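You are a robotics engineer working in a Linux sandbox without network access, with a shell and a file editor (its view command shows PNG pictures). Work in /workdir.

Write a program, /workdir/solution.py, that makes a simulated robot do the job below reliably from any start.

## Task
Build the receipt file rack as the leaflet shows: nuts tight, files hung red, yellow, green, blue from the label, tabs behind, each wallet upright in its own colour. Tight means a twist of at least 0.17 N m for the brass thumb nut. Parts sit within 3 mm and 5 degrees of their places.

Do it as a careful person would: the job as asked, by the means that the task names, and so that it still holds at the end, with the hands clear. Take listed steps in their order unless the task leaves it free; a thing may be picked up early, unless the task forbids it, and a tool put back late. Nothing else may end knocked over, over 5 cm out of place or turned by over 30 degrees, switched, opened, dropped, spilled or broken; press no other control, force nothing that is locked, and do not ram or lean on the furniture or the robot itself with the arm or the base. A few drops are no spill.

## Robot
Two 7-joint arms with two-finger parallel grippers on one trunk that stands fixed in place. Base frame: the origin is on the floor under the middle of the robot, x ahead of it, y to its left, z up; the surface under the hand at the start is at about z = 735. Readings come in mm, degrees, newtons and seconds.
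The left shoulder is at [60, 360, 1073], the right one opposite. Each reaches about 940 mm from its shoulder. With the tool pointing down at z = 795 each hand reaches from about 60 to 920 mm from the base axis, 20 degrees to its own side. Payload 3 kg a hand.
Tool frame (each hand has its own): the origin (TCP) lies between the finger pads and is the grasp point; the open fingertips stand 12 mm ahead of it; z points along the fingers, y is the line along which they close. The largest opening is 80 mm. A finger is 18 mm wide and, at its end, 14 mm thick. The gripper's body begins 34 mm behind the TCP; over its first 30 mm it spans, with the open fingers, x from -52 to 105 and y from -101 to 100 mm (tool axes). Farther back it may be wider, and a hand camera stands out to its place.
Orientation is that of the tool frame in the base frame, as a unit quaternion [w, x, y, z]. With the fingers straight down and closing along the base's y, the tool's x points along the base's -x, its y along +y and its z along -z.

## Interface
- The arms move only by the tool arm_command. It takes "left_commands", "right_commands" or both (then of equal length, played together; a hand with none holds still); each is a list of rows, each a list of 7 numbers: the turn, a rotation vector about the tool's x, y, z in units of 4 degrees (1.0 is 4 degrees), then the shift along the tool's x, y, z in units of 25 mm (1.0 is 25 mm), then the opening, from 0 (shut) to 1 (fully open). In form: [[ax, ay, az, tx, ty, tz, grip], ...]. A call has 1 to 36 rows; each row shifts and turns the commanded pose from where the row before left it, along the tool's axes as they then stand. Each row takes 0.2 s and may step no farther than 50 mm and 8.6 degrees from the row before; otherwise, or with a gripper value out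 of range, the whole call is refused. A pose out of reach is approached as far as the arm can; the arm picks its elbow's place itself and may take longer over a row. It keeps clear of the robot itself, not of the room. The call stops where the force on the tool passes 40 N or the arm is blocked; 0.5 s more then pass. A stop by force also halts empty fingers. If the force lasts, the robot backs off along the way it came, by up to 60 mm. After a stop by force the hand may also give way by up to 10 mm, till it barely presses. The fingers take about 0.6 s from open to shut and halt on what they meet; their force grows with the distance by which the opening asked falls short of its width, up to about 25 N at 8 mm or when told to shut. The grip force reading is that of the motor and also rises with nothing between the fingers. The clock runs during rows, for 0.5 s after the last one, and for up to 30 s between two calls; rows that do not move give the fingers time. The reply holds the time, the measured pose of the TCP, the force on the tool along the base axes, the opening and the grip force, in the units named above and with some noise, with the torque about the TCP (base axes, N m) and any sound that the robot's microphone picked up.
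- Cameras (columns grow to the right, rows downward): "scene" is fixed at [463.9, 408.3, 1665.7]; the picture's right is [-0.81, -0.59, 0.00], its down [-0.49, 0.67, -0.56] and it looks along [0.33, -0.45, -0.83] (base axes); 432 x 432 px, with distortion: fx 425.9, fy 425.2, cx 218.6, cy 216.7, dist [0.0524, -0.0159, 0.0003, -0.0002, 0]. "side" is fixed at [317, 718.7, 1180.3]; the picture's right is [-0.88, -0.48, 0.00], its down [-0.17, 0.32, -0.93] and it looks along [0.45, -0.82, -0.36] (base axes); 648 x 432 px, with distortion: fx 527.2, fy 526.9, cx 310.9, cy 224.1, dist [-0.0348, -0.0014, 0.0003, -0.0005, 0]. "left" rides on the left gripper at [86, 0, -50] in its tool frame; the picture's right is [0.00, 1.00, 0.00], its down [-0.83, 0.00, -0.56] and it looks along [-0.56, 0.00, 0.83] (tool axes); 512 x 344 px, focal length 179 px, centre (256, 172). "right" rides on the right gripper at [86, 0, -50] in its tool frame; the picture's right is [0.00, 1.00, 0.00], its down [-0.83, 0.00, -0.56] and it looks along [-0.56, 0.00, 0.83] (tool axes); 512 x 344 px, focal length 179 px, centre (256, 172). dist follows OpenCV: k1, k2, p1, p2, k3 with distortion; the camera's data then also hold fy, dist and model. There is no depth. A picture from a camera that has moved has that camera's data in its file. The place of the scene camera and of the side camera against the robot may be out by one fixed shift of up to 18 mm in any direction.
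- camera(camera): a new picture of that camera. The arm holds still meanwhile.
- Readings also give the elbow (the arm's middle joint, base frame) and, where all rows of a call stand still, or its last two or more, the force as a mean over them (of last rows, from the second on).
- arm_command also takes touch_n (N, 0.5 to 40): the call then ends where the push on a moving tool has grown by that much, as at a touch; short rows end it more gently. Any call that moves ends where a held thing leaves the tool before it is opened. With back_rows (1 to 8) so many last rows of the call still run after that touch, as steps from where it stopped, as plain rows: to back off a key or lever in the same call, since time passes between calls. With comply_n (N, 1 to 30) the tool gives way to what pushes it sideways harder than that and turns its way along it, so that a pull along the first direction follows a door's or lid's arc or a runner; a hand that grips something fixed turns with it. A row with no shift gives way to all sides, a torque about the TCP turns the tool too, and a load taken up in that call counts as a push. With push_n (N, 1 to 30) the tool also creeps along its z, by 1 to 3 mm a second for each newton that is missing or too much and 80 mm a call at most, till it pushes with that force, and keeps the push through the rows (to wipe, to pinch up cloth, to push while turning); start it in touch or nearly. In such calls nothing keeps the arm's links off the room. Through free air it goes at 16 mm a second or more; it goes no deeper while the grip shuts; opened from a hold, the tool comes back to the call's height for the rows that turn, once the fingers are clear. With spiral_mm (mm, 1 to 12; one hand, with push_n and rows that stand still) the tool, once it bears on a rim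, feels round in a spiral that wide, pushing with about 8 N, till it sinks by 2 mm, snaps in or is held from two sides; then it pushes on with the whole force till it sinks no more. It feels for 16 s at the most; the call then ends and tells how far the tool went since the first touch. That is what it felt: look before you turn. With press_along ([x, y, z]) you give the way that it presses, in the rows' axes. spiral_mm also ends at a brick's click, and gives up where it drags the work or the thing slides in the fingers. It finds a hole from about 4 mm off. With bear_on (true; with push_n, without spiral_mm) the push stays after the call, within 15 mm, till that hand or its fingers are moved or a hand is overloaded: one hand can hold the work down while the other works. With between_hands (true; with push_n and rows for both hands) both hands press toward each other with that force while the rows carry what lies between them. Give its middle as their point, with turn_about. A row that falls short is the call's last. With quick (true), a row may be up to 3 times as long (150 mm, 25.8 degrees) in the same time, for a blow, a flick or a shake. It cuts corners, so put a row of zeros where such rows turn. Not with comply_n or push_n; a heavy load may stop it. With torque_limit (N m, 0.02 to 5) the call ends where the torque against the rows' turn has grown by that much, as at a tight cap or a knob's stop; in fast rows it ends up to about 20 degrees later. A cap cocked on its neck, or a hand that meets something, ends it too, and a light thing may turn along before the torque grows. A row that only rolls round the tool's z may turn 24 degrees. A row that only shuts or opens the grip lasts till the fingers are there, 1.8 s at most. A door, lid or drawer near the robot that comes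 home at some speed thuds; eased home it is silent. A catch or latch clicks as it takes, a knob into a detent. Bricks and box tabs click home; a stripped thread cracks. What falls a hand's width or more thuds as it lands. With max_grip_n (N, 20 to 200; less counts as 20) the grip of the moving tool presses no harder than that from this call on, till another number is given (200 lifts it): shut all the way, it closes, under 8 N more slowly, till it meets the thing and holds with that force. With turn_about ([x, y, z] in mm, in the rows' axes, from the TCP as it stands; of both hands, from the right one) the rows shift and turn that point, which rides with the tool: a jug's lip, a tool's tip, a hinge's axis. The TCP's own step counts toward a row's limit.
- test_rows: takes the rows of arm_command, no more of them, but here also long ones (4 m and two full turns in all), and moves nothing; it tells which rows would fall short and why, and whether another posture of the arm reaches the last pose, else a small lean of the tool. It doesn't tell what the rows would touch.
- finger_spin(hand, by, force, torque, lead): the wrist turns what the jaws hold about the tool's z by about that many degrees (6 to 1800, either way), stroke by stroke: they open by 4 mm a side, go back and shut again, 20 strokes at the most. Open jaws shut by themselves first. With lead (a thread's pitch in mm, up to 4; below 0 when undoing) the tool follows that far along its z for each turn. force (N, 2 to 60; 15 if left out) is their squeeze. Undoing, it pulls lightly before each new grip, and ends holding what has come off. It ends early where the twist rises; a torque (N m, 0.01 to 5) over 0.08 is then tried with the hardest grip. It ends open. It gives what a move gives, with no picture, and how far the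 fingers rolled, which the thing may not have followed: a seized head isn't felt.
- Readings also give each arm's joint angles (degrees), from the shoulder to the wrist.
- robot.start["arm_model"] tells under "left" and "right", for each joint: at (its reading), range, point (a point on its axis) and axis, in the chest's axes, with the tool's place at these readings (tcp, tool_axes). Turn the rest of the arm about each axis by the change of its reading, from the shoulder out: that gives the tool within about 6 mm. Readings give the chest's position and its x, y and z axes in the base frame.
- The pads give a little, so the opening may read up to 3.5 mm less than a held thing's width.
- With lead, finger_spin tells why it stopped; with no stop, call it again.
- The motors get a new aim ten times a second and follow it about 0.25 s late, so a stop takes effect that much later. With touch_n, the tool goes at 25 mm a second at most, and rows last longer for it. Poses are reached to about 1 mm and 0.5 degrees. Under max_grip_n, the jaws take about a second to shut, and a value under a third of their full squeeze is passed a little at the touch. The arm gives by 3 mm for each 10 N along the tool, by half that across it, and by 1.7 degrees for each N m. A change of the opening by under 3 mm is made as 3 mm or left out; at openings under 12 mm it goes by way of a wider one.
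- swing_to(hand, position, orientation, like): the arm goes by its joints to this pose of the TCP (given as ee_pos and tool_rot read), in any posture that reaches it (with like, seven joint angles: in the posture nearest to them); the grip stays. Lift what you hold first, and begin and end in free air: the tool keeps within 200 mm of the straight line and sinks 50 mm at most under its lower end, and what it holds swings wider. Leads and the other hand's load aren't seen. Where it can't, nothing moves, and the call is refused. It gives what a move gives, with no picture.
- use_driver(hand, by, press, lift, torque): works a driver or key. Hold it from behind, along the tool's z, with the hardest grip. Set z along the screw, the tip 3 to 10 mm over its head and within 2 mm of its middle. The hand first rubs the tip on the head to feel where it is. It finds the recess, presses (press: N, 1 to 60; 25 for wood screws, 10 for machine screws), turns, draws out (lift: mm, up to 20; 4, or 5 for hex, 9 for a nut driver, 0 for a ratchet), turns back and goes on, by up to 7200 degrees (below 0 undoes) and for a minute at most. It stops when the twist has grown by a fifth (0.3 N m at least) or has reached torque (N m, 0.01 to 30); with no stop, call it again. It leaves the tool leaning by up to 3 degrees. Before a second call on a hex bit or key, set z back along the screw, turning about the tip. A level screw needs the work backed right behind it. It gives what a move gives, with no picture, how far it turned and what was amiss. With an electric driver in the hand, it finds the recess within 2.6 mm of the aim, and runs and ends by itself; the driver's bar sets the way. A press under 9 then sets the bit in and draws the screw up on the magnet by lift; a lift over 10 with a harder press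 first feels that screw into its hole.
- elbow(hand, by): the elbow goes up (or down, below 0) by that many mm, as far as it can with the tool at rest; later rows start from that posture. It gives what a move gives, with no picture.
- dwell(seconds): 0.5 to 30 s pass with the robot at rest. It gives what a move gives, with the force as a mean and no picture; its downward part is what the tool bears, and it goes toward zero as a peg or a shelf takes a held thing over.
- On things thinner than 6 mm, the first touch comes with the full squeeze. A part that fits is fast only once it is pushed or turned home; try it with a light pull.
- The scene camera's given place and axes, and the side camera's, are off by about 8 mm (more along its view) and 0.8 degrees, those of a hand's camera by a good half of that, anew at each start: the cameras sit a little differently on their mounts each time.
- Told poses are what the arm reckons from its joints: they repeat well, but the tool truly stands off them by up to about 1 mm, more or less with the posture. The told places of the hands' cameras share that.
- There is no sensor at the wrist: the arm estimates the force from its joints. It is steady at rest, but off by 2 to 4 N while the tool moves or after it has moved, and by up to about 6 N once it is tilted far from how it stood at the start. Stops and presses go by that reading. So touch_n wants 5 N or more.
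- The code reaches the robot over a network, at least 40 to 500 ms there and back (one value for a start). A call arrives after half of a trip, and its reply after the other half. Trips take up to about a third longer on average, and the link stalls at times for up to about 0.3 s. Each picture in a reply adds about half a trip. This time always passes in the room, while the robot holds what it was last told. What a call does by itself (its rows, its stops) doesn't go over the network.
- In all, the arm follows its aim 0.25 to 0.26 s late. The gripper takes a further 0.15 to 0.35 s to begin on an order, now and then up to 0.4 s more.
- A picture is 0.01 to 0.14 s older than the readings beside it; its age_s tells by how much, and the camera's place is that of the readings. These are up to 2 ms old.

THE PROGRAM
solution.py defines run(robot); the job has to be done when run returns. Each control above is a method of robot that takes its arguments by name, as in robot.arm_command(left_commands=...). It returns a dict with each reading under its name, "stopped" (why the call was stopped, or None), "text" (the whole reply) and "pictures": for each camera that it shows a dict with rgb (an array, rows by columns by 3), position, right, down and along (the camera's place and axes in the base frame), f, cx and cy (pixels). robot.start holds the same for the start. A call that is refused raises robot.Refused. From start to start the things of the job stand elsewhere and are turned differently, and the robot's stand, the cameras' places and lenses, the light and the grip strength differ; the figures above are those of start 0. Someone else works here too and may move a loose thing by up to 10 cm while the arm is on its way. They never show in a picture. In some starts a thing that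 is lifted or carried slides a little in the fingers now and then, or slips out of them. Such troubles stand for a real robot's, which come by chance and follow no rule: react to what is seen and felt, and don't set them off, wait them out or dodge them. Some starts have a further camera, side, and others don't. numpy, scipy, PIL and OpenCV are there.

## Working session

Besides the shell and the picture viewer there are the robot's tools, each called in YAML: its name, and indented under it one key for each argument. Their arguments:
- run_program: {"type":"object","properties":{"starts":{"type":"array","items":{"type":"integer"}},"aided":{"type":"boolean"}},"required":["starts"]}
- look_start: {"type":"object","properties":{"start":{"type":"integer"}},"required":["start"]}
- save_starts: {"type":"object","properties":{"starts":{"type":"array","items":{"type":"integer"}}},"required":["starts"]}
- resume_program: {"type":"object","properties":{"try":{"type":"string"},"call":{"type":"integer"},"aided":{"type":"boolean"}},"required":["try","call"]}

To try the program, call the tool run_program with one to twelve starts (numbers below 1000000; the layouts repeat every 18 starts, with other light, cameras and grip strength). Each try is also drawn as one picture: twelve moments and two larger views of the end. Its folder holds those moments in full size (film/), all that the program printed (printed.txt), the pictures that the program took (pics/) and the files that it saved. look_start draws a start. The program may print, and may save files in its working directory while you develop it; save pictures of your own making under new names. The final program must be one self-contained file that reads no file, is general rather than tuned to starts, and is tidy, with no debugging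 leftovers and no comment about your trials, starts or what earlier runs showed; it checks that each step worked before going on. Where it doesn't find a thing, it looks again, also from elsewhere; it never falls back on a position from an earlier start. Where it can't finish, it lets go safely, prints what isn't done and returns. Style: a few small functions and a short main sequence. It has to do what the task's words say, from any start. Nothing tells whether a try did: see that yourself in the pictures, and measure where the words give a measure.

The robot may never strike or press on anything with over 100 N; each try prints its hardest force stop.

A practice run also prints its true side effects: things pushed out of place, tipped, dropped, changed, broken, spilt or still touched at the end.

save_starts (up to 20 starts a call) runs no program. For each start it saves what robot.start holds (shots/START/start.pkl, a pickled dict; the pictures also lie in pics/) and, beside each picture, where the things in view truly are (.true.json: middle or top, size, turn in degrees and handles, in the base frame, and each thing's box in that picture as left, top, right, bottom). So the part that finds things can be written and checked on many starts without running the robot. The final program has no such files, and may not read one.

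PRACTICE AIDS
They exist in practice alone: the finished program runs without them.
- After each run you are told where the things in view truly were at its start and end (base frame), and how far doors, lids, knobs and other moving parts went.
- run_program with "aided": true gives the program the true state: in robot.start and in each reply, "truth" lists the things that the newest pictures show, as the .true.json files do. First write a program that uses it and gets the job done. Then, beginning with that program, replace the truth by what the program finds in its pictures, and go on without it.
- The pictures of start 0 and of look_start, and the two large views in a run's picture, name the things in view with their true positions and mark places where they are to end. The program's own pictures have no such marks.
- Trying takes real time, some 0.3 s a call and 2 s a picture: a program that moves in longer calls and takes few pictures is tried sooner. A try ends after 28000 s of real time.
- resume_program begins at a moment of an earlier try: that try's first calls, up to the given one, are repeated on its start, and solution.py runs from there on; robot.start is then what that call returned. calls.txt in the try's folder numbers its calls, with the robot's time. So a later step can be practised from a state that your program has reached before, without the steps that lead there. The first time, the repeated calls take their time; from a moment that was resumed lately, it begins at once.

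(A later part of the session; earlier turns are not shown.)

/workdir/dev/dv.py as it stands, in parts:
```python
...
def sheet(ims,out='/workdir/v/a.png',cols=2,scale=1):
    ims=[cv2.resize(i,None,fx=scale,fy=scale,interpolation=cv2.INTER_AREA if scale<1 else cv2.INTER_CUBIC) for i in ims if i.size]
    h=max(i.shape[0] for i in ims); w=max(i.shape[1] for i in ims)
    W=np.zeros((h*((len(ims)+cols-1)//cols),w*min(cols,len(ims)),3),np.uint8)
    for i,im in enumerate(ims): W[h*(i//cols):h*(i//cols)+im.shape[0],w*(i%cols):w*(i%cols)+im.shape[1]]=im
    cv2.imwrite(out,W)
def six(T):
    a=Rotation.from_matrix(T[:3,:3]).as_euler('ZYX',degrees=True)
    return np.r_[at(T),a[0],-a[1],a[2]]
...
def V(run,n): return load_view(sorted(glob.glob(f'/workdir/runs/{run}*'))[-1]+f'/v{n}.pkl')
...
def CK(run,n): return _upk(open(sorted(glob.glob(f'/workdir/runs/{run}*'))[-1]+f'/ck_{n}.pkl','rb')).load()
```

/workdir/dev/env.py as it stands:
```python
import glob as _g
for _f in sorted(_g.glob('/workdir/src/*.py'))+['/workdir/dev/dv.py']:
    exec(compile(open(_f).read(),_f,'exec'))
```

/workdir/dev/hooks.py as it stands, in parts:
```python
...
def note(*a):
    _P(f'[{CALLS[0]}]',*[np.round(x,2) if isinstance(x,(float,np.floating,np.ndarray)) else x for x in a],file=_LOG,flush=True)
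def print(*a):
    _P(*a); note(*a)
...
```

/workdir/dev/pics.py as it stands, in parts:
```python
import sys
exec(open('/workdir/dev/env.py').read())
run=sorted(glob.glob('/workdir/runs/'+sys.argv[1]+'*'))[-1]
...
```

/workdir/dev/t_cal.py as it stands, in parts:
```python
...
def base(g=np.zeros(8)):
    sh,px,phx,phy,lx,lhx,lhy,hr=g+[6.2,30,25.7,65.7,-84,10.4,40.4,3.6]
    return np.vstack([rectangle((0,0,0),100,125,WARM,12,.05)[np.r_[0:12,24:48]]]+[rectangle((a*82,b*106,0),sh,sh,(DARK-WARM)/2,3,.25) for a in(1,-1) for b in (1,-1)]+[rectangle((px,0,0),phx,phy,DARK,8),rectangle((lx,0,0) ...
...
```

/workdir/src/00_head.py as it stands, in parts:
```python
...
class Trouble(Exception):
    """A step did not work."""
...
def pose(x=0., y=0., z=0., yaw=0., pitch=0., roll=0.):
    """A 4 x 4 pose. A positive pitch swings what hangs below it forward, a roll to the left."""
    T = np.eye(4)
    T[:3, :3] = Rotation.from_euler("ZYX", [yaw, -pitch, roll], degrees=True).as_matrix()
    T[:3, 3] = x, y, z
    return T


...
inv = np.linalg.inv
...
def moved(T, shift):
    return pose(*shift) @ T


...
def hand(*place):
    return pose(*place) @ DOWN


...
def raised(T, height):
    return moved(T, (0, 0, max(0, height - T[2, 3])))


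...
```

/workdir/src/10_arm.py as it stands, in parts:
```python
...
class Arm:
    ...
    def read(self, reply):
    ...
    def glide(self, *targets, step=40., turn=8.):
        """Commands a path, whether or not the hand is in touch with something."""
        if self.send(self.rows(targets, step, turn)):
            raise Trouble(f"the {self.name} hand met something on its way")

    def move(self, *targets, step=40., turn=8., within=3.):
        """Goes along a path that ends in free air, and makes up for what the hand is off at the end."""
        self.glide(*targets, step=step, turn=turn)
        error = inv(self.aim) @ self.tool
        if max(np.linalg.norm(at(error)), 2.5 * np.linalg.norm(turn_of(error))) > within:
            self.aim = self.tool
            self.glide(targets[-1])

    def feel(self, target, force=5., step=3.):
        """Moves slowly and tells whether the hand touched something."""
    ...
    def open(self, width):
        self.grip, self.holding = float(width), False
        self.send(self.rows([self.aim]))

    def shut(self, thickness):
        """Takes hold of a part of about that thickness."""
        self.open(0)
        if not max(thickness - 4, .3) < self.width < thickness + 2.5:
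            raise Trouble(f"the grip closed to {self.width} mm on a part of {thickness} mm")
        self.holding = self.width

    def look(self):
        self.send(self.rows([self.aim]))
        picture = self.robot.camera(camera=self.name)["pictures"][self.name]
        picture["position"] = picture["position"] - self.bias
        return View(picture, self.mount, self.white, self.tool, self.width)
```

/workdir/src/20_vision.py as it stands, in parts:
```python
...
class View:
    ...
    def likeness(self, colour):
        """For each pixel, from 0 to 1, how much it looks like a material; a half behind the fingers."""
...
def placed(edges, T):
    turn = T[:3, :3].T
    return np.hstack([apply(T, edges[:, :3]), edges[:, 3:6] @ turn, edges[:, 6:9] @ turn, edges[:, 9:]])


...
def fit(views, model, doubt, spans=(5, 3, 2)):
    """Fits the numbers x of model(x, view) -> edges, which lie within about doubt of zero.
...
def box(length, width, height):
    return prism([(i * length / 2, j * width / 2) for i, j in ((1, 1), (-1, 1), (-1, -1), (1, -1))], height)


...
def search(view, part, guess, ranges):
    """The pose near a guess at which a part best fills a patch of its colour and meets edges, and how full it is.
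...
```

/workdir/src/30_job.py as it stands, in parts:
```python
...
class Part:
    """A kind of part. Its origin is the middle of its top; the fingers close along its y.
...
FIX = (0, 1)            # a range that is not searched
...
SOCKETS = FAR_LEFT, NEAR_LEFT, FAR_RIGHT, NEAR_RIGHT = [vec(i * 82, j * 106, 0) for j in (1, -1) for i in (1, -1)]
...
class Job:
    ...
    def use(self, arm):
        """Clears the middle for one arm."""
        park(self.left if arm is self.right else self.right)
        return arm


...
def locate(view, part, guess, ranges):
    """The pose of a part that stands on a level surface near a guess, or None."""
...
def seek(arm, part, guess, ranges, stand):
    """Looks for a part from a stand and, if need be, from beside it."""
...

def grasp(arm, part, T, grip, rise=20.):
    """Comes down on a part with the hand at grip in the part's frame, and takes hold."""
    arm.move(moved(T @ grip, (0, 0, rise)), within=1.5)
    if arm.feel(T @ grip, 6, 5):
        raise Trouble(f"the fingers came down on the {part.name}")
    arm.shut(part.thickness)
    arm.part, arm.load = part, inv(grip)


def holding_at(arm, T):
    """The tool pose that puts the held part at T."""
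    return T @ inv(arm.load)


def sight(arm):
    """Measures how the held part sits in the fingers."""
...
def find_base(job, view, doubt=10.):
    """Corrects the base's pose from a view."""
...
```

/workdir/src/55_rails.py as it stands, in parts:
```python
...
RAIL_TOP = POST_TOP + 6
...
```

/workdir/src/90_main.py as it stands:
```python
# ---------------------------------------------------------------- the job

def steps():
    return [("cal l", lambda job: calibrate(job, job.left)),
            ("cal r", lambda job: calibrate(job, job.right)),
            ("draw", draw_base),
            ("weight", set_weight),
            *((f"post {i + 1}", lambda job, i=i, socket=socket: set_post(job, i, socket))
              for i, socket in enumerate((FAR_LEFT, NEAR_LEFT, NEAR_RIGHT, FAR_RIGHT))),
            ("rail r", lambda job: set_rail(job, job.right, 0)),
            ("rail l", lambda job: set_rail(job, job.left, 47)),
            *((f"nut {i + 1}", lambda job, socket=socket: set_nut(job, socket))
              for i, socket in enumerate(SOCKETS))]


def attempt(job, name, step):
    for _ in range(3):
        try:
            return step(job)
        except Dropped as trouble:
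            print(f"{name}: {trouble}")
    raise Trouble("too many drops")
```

```bash
cd /workdir
cat > src/70_files.py <<'E'
# ---------------------------------------------------------------- files

PLACES = {"blue": 51., "green": 17., "yellow": -17., "red": -51.}       # of the files along the rails
FILES = {colour: Part(colour + " file", colour, box(184, 30, 125)) for colour in PLACES}
FILE_TOP = RAIL_TOP + 7         # of a hung file's walls


def hung(x):
    return pose(x, 0, FILE_TOP, -90)


def take_file(job, arm, part):
    """Pinches the file's front wall, or its rear wall where the hand would meet the rack."""
    arm.grip = 13.
    T = job.kit @ pose(-5, 300, 103)
    arm.move(raised(arm.aim, 1000), T @ hand(-95, 0, 130, 0, 10))
    T = seek(arm, part, T, [(100, 5), (200, 5), FIX, (20, 5), FIX], arm.aim)
    grip = hand(-15, -14 if T[1, 3] - job.base[1, 3] > 238 else 14, -3, 0, 10)
    T = seek(arm, part, T, [(8, 2), (8, 2), FIX, (4, 2), FIX], moved(T @ grip, (-25, 0, 60)))
    grasp(arm, part, T, grip, 22, 2)
    arm.glide(moved(arm.aim, (0, 0, 15)), step=8)
    arm.glide(moved(arm.aim, (0, 0, 188)), step=25)


def hang_file(job, arm, x):
    def above(height):
        return holding_at(arm, job.base @ moved(hung(x), (0, 0, height)))

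    arm.move(above(157), step=25, turn=6)
    sight(arm)
    arm.move(above(152), within=1.5)
    if arm.feel(above(15), 5, 5):
        raise Trouble("a file does not go in between the rails")
    sight(arm)
    arm.move(above(10), within=1)
    arm.feel(above(-1.5), 5, 2)
    note("hang", six(inv(job.base) @ arm.tool @ arm.load))  #dev
    arm.open(10)
    arm.move(moved(arm.aim, (0, 0, 45)))


def see_file(job, arm, part, x):
    """The pose, on the base, of the file that hangs near x."""
    arm.move(raised(arm.aim, 975), job.base @ hand(x - 20, 0, FILE_TOP + 65, 0, 33))
    view = arm.look()
    T, full = search(view, part, job.base @ hung(x), [(4, 2), (16, 2), FIX, (4, 2), FIX])
    edges = part.edges(T, view)
    error, share = fit([view], lambda x, _: placed(edges, T @ pose(*x)), (2, 2, .05, 2, 1, .3), (3, 2, 1.5))
    note("file", view.call, six(inv(job.base) @ T @ pose(*error)), full, share)  #dev
    if full < .6 or share < .4:
        raise Trouble(f"the {part.name} does not hang on the rails")
    return inv(job.base) @ T @ pose(*error)


def push_file(job, arm, start, end):
    """Slides a hung file back along the rails with the tips of the open fingers."""
    def touching(x):
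        return job.base @ hand(x - 28.8, 0, FILE_TOP - 1, 0, 30)

    arm.grip = 80.
    arm.move(moved(touching(start - 10), (0, 0, 50)), touching(start - 10), within=1.5)
    arm.feel(touching(end), 8, 4)
    arm.glide(touching(end - 12))


def set_file(job, colour):
    arm, part, place = job.use(job.left), FILES[colour], PLACES[colour]
    arm.move(raised(arm.aim, 1000), job.base @ hand(-90, 0, 230, 0, 15))
    find_base(job, arm.look())
    take_file(job, arm, part)
    x = min(place, -45)
    hang_file(job, arm, x)
    for _ in range(4):
        T = see_file(job, arm, part, x)
        if T[0, 3] > place - 1:
            return job.fitted.append((part, T))
        push_file(job, arm, T[0, 3], place)
        x = place
    raise Trouble(f"the {part.name} does not slide to its place")


E
python3 - <<'E'
p='/workdir/src/30_job.py'
s=open(p).read()
s=s.replace("def grasp(arm, part, T, grip, rise=20.):","def grasp(arm, part, T, grip, rise=20., thickness=None):").replace("arm.shut(part.thickness)","arm.shut(thickness or part.thickness)")
open(p,'w').write(s)
p='/workdir/src/90_main.py'
s=open(p).read()
s=s.replace("""enumerate(SOCKETS))]""","""enumerate(SOCKETS)),
            *((f"{colour} file", lambda job, colour=colour: set_file(job, colour)) for colour in PLACES)]""")
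open(p,'w').write(s)
E
cat > /tmp/t.py <<'E'
exec(open('/workdir/dev/env.py').read())
import time
kit=CK('028','13')['job']['kit']
for n in (530,533):
  v=V('029',n); v.call=n
  for c in PLACES:
    t=time.time(); locate(v,FILES[c],kit@pose(-5,300,103),[(100,5),(200,5),FIX,(20,5),FIX]); print(round(time.time()-t,1))
ims=[(V('029',533).likeness(c)*255).astype(np.uint8)[::-1,::-1,None].repeat(3,2) for c in PLACES]; sheet(ims)
E
python3 /tmp/t.py
```

```text
locate blue file 530 [794.94 366.9  869.     9.44] 0.58 0.53
0.1
locate green file 530 [796.51 220.66 869.    -0.12] 0.74 0.63
0.1
locate yellow file 530 [795.51 432.45 869.     9.91] 0.67 0.41
0.1
locate red file 530 [762.45 286.48 869.    -0.24] 0.6 0.56
0.1
locate blue file 533 [795.47 353.56 869.     0.23] 0.57 0.74
0.1
locate green file 533 [795.63 222.73 869.     1.89] 0.5 0.54
0.1
locate yellow file 533 [795.43 419.34 869.     0.35] 0.78 0.65
0.1
locate red file 533 [795.41 286.91 869.    -0.1 ] 0.87 0.94
0.1
```

```bash
cd /workdir && ls && wc -l src/*.py dev/*.py
```

```text
__pycache__
dev
pics
runs
shots
solution.py
src
start0
tools_truth.py
v
   91 src/00_head.py
  107 src/10_arm.py
  240 src/20_vision.py
  191 src/30_job.py
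   78 src/40_weight.py
   59 src/50_posts.py
   53 src/55_rails.py
  125 src/60_nuts.py
   81 src/70_files.py
   24 src/90_main.py
   43 dev/base0.py
    7 dev/cfg.py
   39 dev/dv.py
    3 dev/env.py
   18 dev/geo.py
   62 dev/hooks.py
    7 dev/pics.py
   15 dev/show.py
   16 dev/t.py
   23 dev/t2.py
   15 dev/t_cal.py
   27 dev/t_geo.py
   68 dev/vis0.py
 1392 total
```

```bash
cd /workdir && cat src/00_head.py src/10_arm.py src/20_vision.py
```

```text
"""Builds the receipt file rack: weight, posts, rails, nuts, files, wallets.

Lengths are in mm and angles in degrees. Every part is found by fitting its edges to pictures of
the hand cameras, which are calibrated on the rack's base at the start.
"""
import cv2
import numpy as np
from scipy.spatial.transform import Rotation

X, Y, Z = np.eye(3)


class Trouble(Exception):
    """A step did not work."""


class Dropped(Trouble):
    """The held part has left the fingers."""


# ---------------------------------------------------------------- poses

def vec(*values):
    return np.array(values, float)


def unit(v):
    return v / np.maximum(np.linalg.norm(v, axis=-1, keepdims=True), 1e-9)


def pose(x=0., y=0., z=0., yaw=0., pitch=0., roll=0.):
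    """A 4 x 4 pose. A positive pitch swings what hangs below it forward, a roll to the left."""
    T = np.eye(4)
    T[:3, :3] = Rotation.from_euler("ZYX", [yaw, -pitch, roll], degrees=True).as_matrix()
    T[:3, 3] = x, y, z
    return T


DOWN = np.diag([-1., 1., -1., 1.])      # fingers down, hand camera toward the robot
inv = np.linalg.inv


def at(T):
    return T[:3, 3].copy()


def moved(T, shift):
    return pose(*shift) @ T


def apply(T, points):
    return np.asarray(points, float) @ T[:3, :3].T + T[:3, 3]


def turn_of(T):
    return Rotation.from_matrix(T[:3, :3]).as_rotvec(degrees=True)


def yaw_of(T):
    return np.degrees(np.arctan2(-T[0, 1], T[1, 1]))


def about(point, turn):
    """The motion that turns things about a point by a rotation vector."""
    T = np.eye(4)
    T[:3, :3] = Rotation.from_rotvec(turn, degrees=True).as_matrix()
    return pose(*point) @ T @ pose(*-np.asarray(point))


def numbers(T):
    """The six numbers from which pose builds T."""
    return np.r_[at(T), Rotation.from_matrix(T[:3, :3]).as_euler("ZYX", degrees=True) * (1, -1, 1)]


def hand(*place):
    return pose(*place) @ DOWN


def blend(A, B, share):
    """A tool pose on the way from A to B, on which the hand never turns its back to the robot."""
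    return hand(*(1 - share) * numbers(A @ DOWN) + share * numbers(B @ DOWN))


def raised(T, height):
    return moved(T, (0, 0, max(0, height - T[2, 3])))


def shifted_to(T, x, y):
    return moved(T, (x - T[0, 3], y - T[1, 3], 0))


# ---------------------------------------------------------------- arms

STRETCH = 719.          # shoulder to wrist, with the elbow straight


class Arm:
    """One arm with its gripper and hand camera."""

    def __init__(self, robot, name):
        self.robot, self.name, self.side = robot, name, 1 if name == "left" else -1
        self.shoulder = vec(*robot.start["chest position"]) + robot.start["arm_model"][name]["point"][0]
        self.mount, self.bias, self.white = np.zeros(6), np.zeros(3), np.ones(3)
        self.read(robot.start)
        self.aim, self.grip, self.holding = self.tool, min(self.width, 80.), False

    def read(self, reply):
        w, x, y, z = reply[self.name + "_tool_rot"]
        self.tool = pose(*reply[self.name + "_ee_pos"] - self.bias)
        self.tool[:3, :3] = Rotation.from_quat([x, y, z, w]).as_matrix()
        self.width = reply[self.name + "_gripper_width"]
        self.force = vec(*reply[self.name + "_wrist_force"])
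        self.torque = vec(*reply[self.name + "_ft_torque"])
        self.text = reply["text"]

    def slack(self, T):
        """By how much the wrist stays within the arm's stretch at this tool pose."""
        wrist = at(T) - 207 * T[:3, 2] - self.shoulder
        along = wrist @ T[:3, 2]
        return STRETCH - np.hypot(along, np.sqrt(wrist @ wrist - along ** 2) - 88)

    def rows(self, targets, step=40., turn=8.):
        """Rows that lead through the targets, in the whole tenths in which the arm takes them."""
        rows = []
        for target in targets:
            start = self.aim
            count = np.ceil(max(1, np.linalg.norm(at(target) - at(start)) / step,
                                np.abs(numbers(target @ DOWN) - numbers(start @ DOWN))[3:].sum() / turn))
            for share in np.arange(1, count + 1) / count:
                change = inv(self.aim) @ blend(start, target, share)
                spin, shift = turn_of(change).round(1), at(change).round(1)
                rows.append([*(spin / 4).tolist(), *(shift / 25).tolist(), self.grip / 80])
                self.aim = self.aim @ pose(*shift) @ about((0, 0, 0), spin)
        return rows

    def send(self, rows, **options):
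        """Plays rows and tells whether they were stopped."""
        for first in range(0, len(rows), 36):
            reply = self.robot.arm_command(**{self.name + "_commands": rows[first:first + 36]}, **options)
            self.read(reply)
            short = "short by" in reply["text"]
            if reply["stopped"] or short:
                self.aim = self.tool
            if self.holding and self.width < self.holding - 1.5:
                self.holding = False
                raise Dropped("the part slipped out of the fingers")
            if short:
                raise Trouble(f"the {self.name} arm cannot reach that far")
            if reply["stopped"]:
                return True
        return False

    def glide(self, *targets, step=40., turn=8.):
        """Commands a path, whether or not the hand is in touch with something."""
        if self.send(self.rows(targets, step, turn)):
            raise Trouble(f"the {self.name} hand met something on its way")

    def move(self, *targets, step=40., turn=8., within=3.):
        """Goes along a path that ends in free air, and makes up for what the hand is off at the end."""
        self.glide(*targets, step=step, turn=turn)
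        error = inv(self.aim) @ self.tool
        if max(np.linalg.norm(at(error)), 2.5 * np.linalg.norm(turn_of(error))) > within:
            self.aim = self.tool
            self.glide(targets[-1])

    def feel(self, target, force=5., step=3.):
        """Moves slowly and tells whether the hand touched something."""
        start = self.aim
        touched = self.send(self.rows([target], step), touch_n=force)
        if touched:
            way = at(target) - at(start)
            self.aim = blend(start, target, (at(self.tool) - at(start)) @ way / (way @ way))
        return touched

    def press(self, target, force, way=-Z, step=4., **options):
        """Moves while it pushes one way with a force."""
        along = (way @ self.aim[:3, :3]).tolist()
        self.send(self.rows(4 * [target], step), push_n=force, press_along=along, **options)
        self.aim = moved(self.aim, way * ((at(self.tool) - at(self.aim)) @ way))

    def open(self, width):
        self.grip, self.holding = float(width), False
        self.send(self.rows([self.aim]))

    def shut(self, thickness):
        """Takes hold of a part of about that thickness."""
        self.open(0)
        if not max(thickness - 4, .3) < self.width < thickness + 2.5:
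            raise Trouble(f"the grip closed to {self.width} mm on a part of {thickness} mm")
        self.holding = self.width

    def look(self):
        self.send(self.rows([self.aim]))
        picture = self.robot.camera(camera=self.name)["pictures"][self.name]
        picture["position"] = picture["position"] - self.bias
        return View(picture, self.mount, self.white, self.tool, self.width)


# ---------------------------------------------------------------- pictures

# A tone is the way in which the colour changes when an edge is crossed into a part.
BRIGHT = vec(1, 1, 1) / 3
DARK = -BRIGHT
WARM = vec(.7, 0, -.7)
PAPER = vec(0, .5, .5)
COOL = vec(-.3, 0, 1)
ANY = vec(0, 0, 0)

# Hue, its spread, and the range of saturation of each material.
COLOURS = {"wood": (29, 9, .35, .85), "granite": (40, 14, .15, .42), "brass": (43, 8, .5, 1.),
           "red": (2, 14, .4, 1.), "yellow": (45, 9, .5, 1.), "green": (131, 30, .25, 1.),
           "blue": (218, 22, .35, 1.)}


class View:
    """A picture of a hand camera, with the camera's corrected place."""

    def __init__(self, picture, mount, white, tool, opening):
        self.rgb = (picture["rgb"] / white).astype(np.float32)
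        self.focal, self.centre = picture["f"], vec(picture["cx"], picture["cy"]) - .5
        self.told = np.eye(4)
        self.told[:3] = np.column_stack([picture[k] for k in ("right", "down", "along", "position")])
        self.tool, self.opening, self.blocks = tool, opening, []
        self.remount(mount)

    def remount(self, mount):
        self.camera = self.told @ pose(*mount)
        self.eye = at(self.camera)

    def project(self, points):
        local = (points - self.eye) @ self.camera[:3, :3]
        return self.centre + self.focal * local[..., :2] / np.maximum(local[..., 2:], 1.)

    def sample(self, pixels):
        pixels = np.clip(pixels, -9, 999).astype(np.float32)
        return cv2.remap(self.rgb, pixels[..., 0], pixels[..., 1], cv2.INTER_CUBIC,
                         borderMode=cv2.BORDER_REPLICATE)

    def shows(self, points):
        """Which points lie within the picture and are not behind a finger or a known part."""
        pixels = self.project(points)
        seen = np.all((pixels > 2) & (pixels < vec(*self.rgb.shape[1::-1]) - 3), axis=-1)
        eye, ends = apply(inv(self.tool), self.eye), apply(inv(self.tool), points)
        for x in (-9, 0, 9):
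            share = (eye[0] - x) / np.maximum(eye[0] - ends[..., 0], 1e-6)
            cut = eye + share[..., None] * (ends - eye)
            side = np.abs(cut[..., 1]) - self.opening / 2 - np.clip(-.5 * (cut[..., 2] + 8), 0, 12)
            seen &= ~((share < 1) & (cut[..., 2] < 13.5) & (side > -1.5) & (side < 17))
        for shape, T in self.blocks:
            eye, ends = apply(inv(T), self.eye), apply(inv(T), points)
            low, high = ((bound - eye) / (ends - eye + 1e-9)
                         for bound in (shape.min((0, 1)) - 1.5, shape.max((0, 1)) + 1.5))
            enter, leave = np.minimum(low, high).max(-1), np.maximum(low, high).min(-1)
            seen &= (enter > leave) | (enter > 1) | (leave < 0)
        return seen

    def likeness(self, colour):
        """For each pixel, from 0 to 1, how much it looks like a material; a half behind the fingers."""
        h, s, v = cv2.split(cv2.cvtColor(cv2.GaussianBlur(self.rgb, (0, 0), .7), cv2.COLOR_RGB2HSV))
        if colour == "metal":
            ground = cv2.morphologyEx(cv2.GaussianBlur(v, (0, 0), 1), cv2.MORPH_OPEN, np.ones((31, 31)))
            like = np.clip((v / (ground + 1) - 1.1) / .2, 0, 1) * np.clip((.22 - s) / .08, 0, 1)
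        else:
            hue, spread, low, high = COLOURS[colour]
            like = (np.clip(3 - 2.5 * np.abs((h - hue + 180) % 360 - 180) / spread, 0, 1)
                    * np.clip((s - low) / .1 + .5, 0, 1) * np.clip((high - s) / .1 + 1, 0, 1)
                    * np.clip(v / 6 - 1, 0, 1))
        pixels = np.dstack(np.meshgrid(np.arange(h.shape[1]), np.arange(h.shape[0])))
        rays = np.dstack([(pixels - self.centre) / self.focal, np.ones_like(h)])
        return np.where(self.shows(apply(self.camera, 500 * rays)), like, .5)

    def grey(self, points):
        """The camera's colour cast, from points that mostly lie on grey surfaces."""
        colours = self.sample(self.project(points)[None])[0][self.shows(points)] + 1
        colours /= colours.mean(1, keepdims=True)
        cast = np.median(colours, 0)
        for radius in (.2, .12, .07):
            cast = colours[np.linalg.norm(colours - cast, axis=1) < radius].mean(0)
        return cast


def line(a, b, inward, tone, count=6, trim=.12):
    """Edge samples from a to b. Each row holds a point, its tangent, the way inward and the tone."""
    a, b = vec(*a), vec(*b)
    points = a + np.linspace(trim, 1 - trim, count)[:, None] * (b - a)
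    return np.hstack([points, np.tile(np.r_[unit(b - a), inward, tone], (count, 1))])


def rectangle(centre, half_x, half_y, tone, count=6, trim=.12):
    corners = [vec(*centre) + (i * half_x, j * half_y, 0) for i, j in ((1, 1), (-1, 1), (-1, -1), (1, -1))]
    return np.vstack([line(a, b, np.cross(Z, unit(b - a)), tone, count, trim)
                      for a, b in zip(corners, corners[1:] + corners[:1])])


def circle(centre, radius, tone, count=12):
    angles = (np.arange(count) + .5) * 2 * np.pi / count
    out = np.column_stack([np.cos(angles), np.sin(angles), 0 * angles])
    return np.hstack([centre + radius * out, np.cross(Z, out), -out, np.tile(tone, (count, 1))])


def placed(edges, T):
    turn = T[:3, :3].T
    return np.hstack([apply(T, edges[:, :3]), edges[:, 3:6] @ turn, edges[:, 6:9] @ turn, edges[:, 9:]])


def find_edges(view, edges, span, faint=4.):
    """Searches across each edge sample: the normals, the places along them, and which were found."""
    points, tones = edges[:, :3], edges[:, 9:]
    pixels = view.project(points)
    along = unit(view.project(points + edges[:, 3:6]) - pixels)
    normal = along[:, ::-1] * (1, -1)
    normal *= np.sign(np.sum(normal * (view.project(points + edges[:, 6:9]) - pixels), 1))[:, None]
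    steps = np.arange(-span - 1.5, span + 1.6, .5)
    colours = sum(view.sample((pixels + k * along)[:, None] + steps[:, None] * normal[:, None])
                  for k in (-1, 0, 1)) / 3
    change = colours[:, 4:] - colours[:, :-4]
    rise = np.where(tones.any(1)[:, None], np.einsum("nkc,nc->nk", change, tones),
                    np.linalg.norm(change, axis=2) / 2)
    best, rows = np.argmax(rise[:, 1:-1], 1) + 1, np.arange(len(edges))
    before, peak, after = (rise[rows, best + k] for k in (-1, 0, 1))
    found = (peak > faint) & (peak >= before) & (peak >= after) & view.shows(points)
    offset = steps[2 + best] + .25 * (before - after) / np.minimum(before - 2 * peak + after, -1e-6)
    return normal, np.sum(normal * pixels, 1) + offset, found


def fit(views, model, doubt, spans=(5, 3, 2)):
    """Fits the numbers x of model(x, view) -> edges, which lie within about doubt of zero.

    Returns x and the share of the visible edge samples that the pictures bear out.
    """
    x, doubt = np.zeros(len(doubt)), vec(*doubt)
    for span in spans:
        marks = [find_edges(view, model(x, view), span) for view in views]

        def misses(x):
            pixels = [view.project(model(x, view)[:, :3]) for view in views]
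            return np.concatenate([(np.sum(normal * p, 1) - place)[found]
                                   for p, (normal, place, found) in zip(pixels, marks)])

        miss = misses(x)
        slope = np.column_stack([(misses(x + d) - miss) / .02 for d in .02 * np.eye(len(x))])
        step = np.zeros(len(x))
        for scale in span * vec(1, .5, .3, .2, .2, .2):
            weighted = slope.T / (1 + ((miss + slope @ step) / scale) ** 2) ** 2
            step = -np.linalg.solve(weighted @ slope + np.diag(.25 / doubt ** 2),
                                    weighted @ miss + .25 * x / doubt ** 2)
        x = x + step
    visible = sum(view.shows(model(x, view)[:, :3]).sum() for view in views)
    return x, np.sum(np.abs(misses(x)) < .8) / max(visible, 12)


def prism(footprint, height):
    """The top and the bottom corners of a part whose origin is the middle of its top."""
    return np.array([[(x, y, z) for x, y in footprint] for z in (0, -height)], float)


def box(length, width, height):
    return prism([(i * length / 2, j * width / 2) for i, j in ((1, 1), (-1, 1), (-1, -1), (1, -1))], height)


def outline(shape, T, view, tone):
    """The edges of a prism that bound it in a view, in the part's own frame."""
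    eye, (top, bottom) = apply(inv(T), view.eye), shape
    facing = np.sum(np.cross(np.roll(top, -1, 0) - top, Z) * (eye - top), 1) > 0
    ends = []
    for i in range(len(top)):
        if facing[i - 1] != (eye[2] > top[0, 2]):
            ends.append((top[i - 1], top[i]))
        if facing[i - 1] != (eye[2] < bottom[0, 2]):
            ends.append((bottom[i - 1], bottom[i]))
        if facing[i - 1] != facing[i]:
            ends.append((top[i], bottom[i]))
    return np.vstack([line(a, b, unit(shape.mean((0, 1)) - (a + b) / 2), tone,
                           int(np.clip(np.linalg.norm(b - a) / 3, 2, 12)), .15) for a, b in ends])


def grid(*ranges):
    """All combinations of values from -half to half, for each (half, step)."""
    values = [np.arange(-(half // step), half // step + 1) * step for half, step in ranges]
    return np.stack(np.meshgrid(*values, indexing="ij"), -1).reshape(-1, len(ranges))


def poses(rows):
    """Many poses at once, from rows of x, y, z, yaw and pitch."""
    T = np.tile(np.eye(4), (len(rows), 1, 1))
    T[:, :3, :3] = Rotation.from_euler("ZY", rows[:, 3:] * (1, -1), degrees=True).as_matrix()
    T[:, :3, 3] = rows[:, :3]
    return T


def skeleton(shape, margin):
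    """Points along all edges of a prism, drawn in by a margin and pushed out by it."""
    shares = (np.arange(24 // shape.shape[1]) + .5) / (24 // shape.shape[1])
    points = np.vstack([*np.concatenate([shape + k * (np.roll(shape, 1, 1) - shape) for k in shares]),
                        *(shape[0] + k * (shape[1] - shape[0]) for k in shares[::2])])
    middle, half = shape.mean((0, 1)), np.ptp(shape, axis=(0, 1)) / 2
    way = (points - middle) / half
    way = way * np.abs(way) ** 4 if shape.shape[1] == 4 else way
    return points - way * np.minimum(margin, half * .7), points + way * margin


def support(view, edges, T):
    """For each of many poses, from 0 to 1, how well the picture shows edges where a part's would lie."""
    def pixels(points):
        return view.project(points @ T[:, :3, :3].transpose(0, 2, 1) + T[:, None, :3, 3])

    middle = pixels(edges[:, :3])
    normal = unit(pixels(edges[:, :3] + edges[:, 3:6]) - middle)[..., ::-1] * (1, -1)
    change = np.linalg.norm(view.sample(middle + normal) - view.sample(middle - normal), axis=2)
    return (change / (change + 25)).mean(1)


def search(view, part, guess, ranges):
    """The pose near a guess at which a part best fills a patch of its colour and meets edges, and how full it is.

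    The ranges are (half width, step) for x, y, z, yaw and pitch, in the part's frame.
    """
    def filled(points, T):
        pixels = view.project(points @ T[:, :3, :3].transpose(0, 2, 1) + T[:, None, :3, 3])
        pixels = np.clip(np.rint(pixels), 0, vec(*like.shape[::-1]) - 1).astype(int)
        return like[pixels[..., 1], pixels[..., 0]].mean(1)

    like = view.likeness(part.colour)
    for _ in range(3):
        T, step = guess @ poses(grid(*ranges)), min(ranges[0][1], ranges[1][1])
        inner, outer = skeleton(part.shape, max(1.5, step))
        if len(T) > 3000:
            T = T[np.argsort(-filled(inner[::7], T))[:max(3000, len(T) // 20)]]
        full = filled(inner, T)
        score = full - filled(outer, T)
        if step <= 1:
            edges = part.edges(guess, view)
            score = score + 2 * support(view, edges[view.shows(apply(guess, edges[:, :3]))], T)
        guess = T[np.argmax(score)]
        ranges = [(min(half, step), step / 2) for half, step in ranges]
    return guess, full[np.argmax(score)]
```

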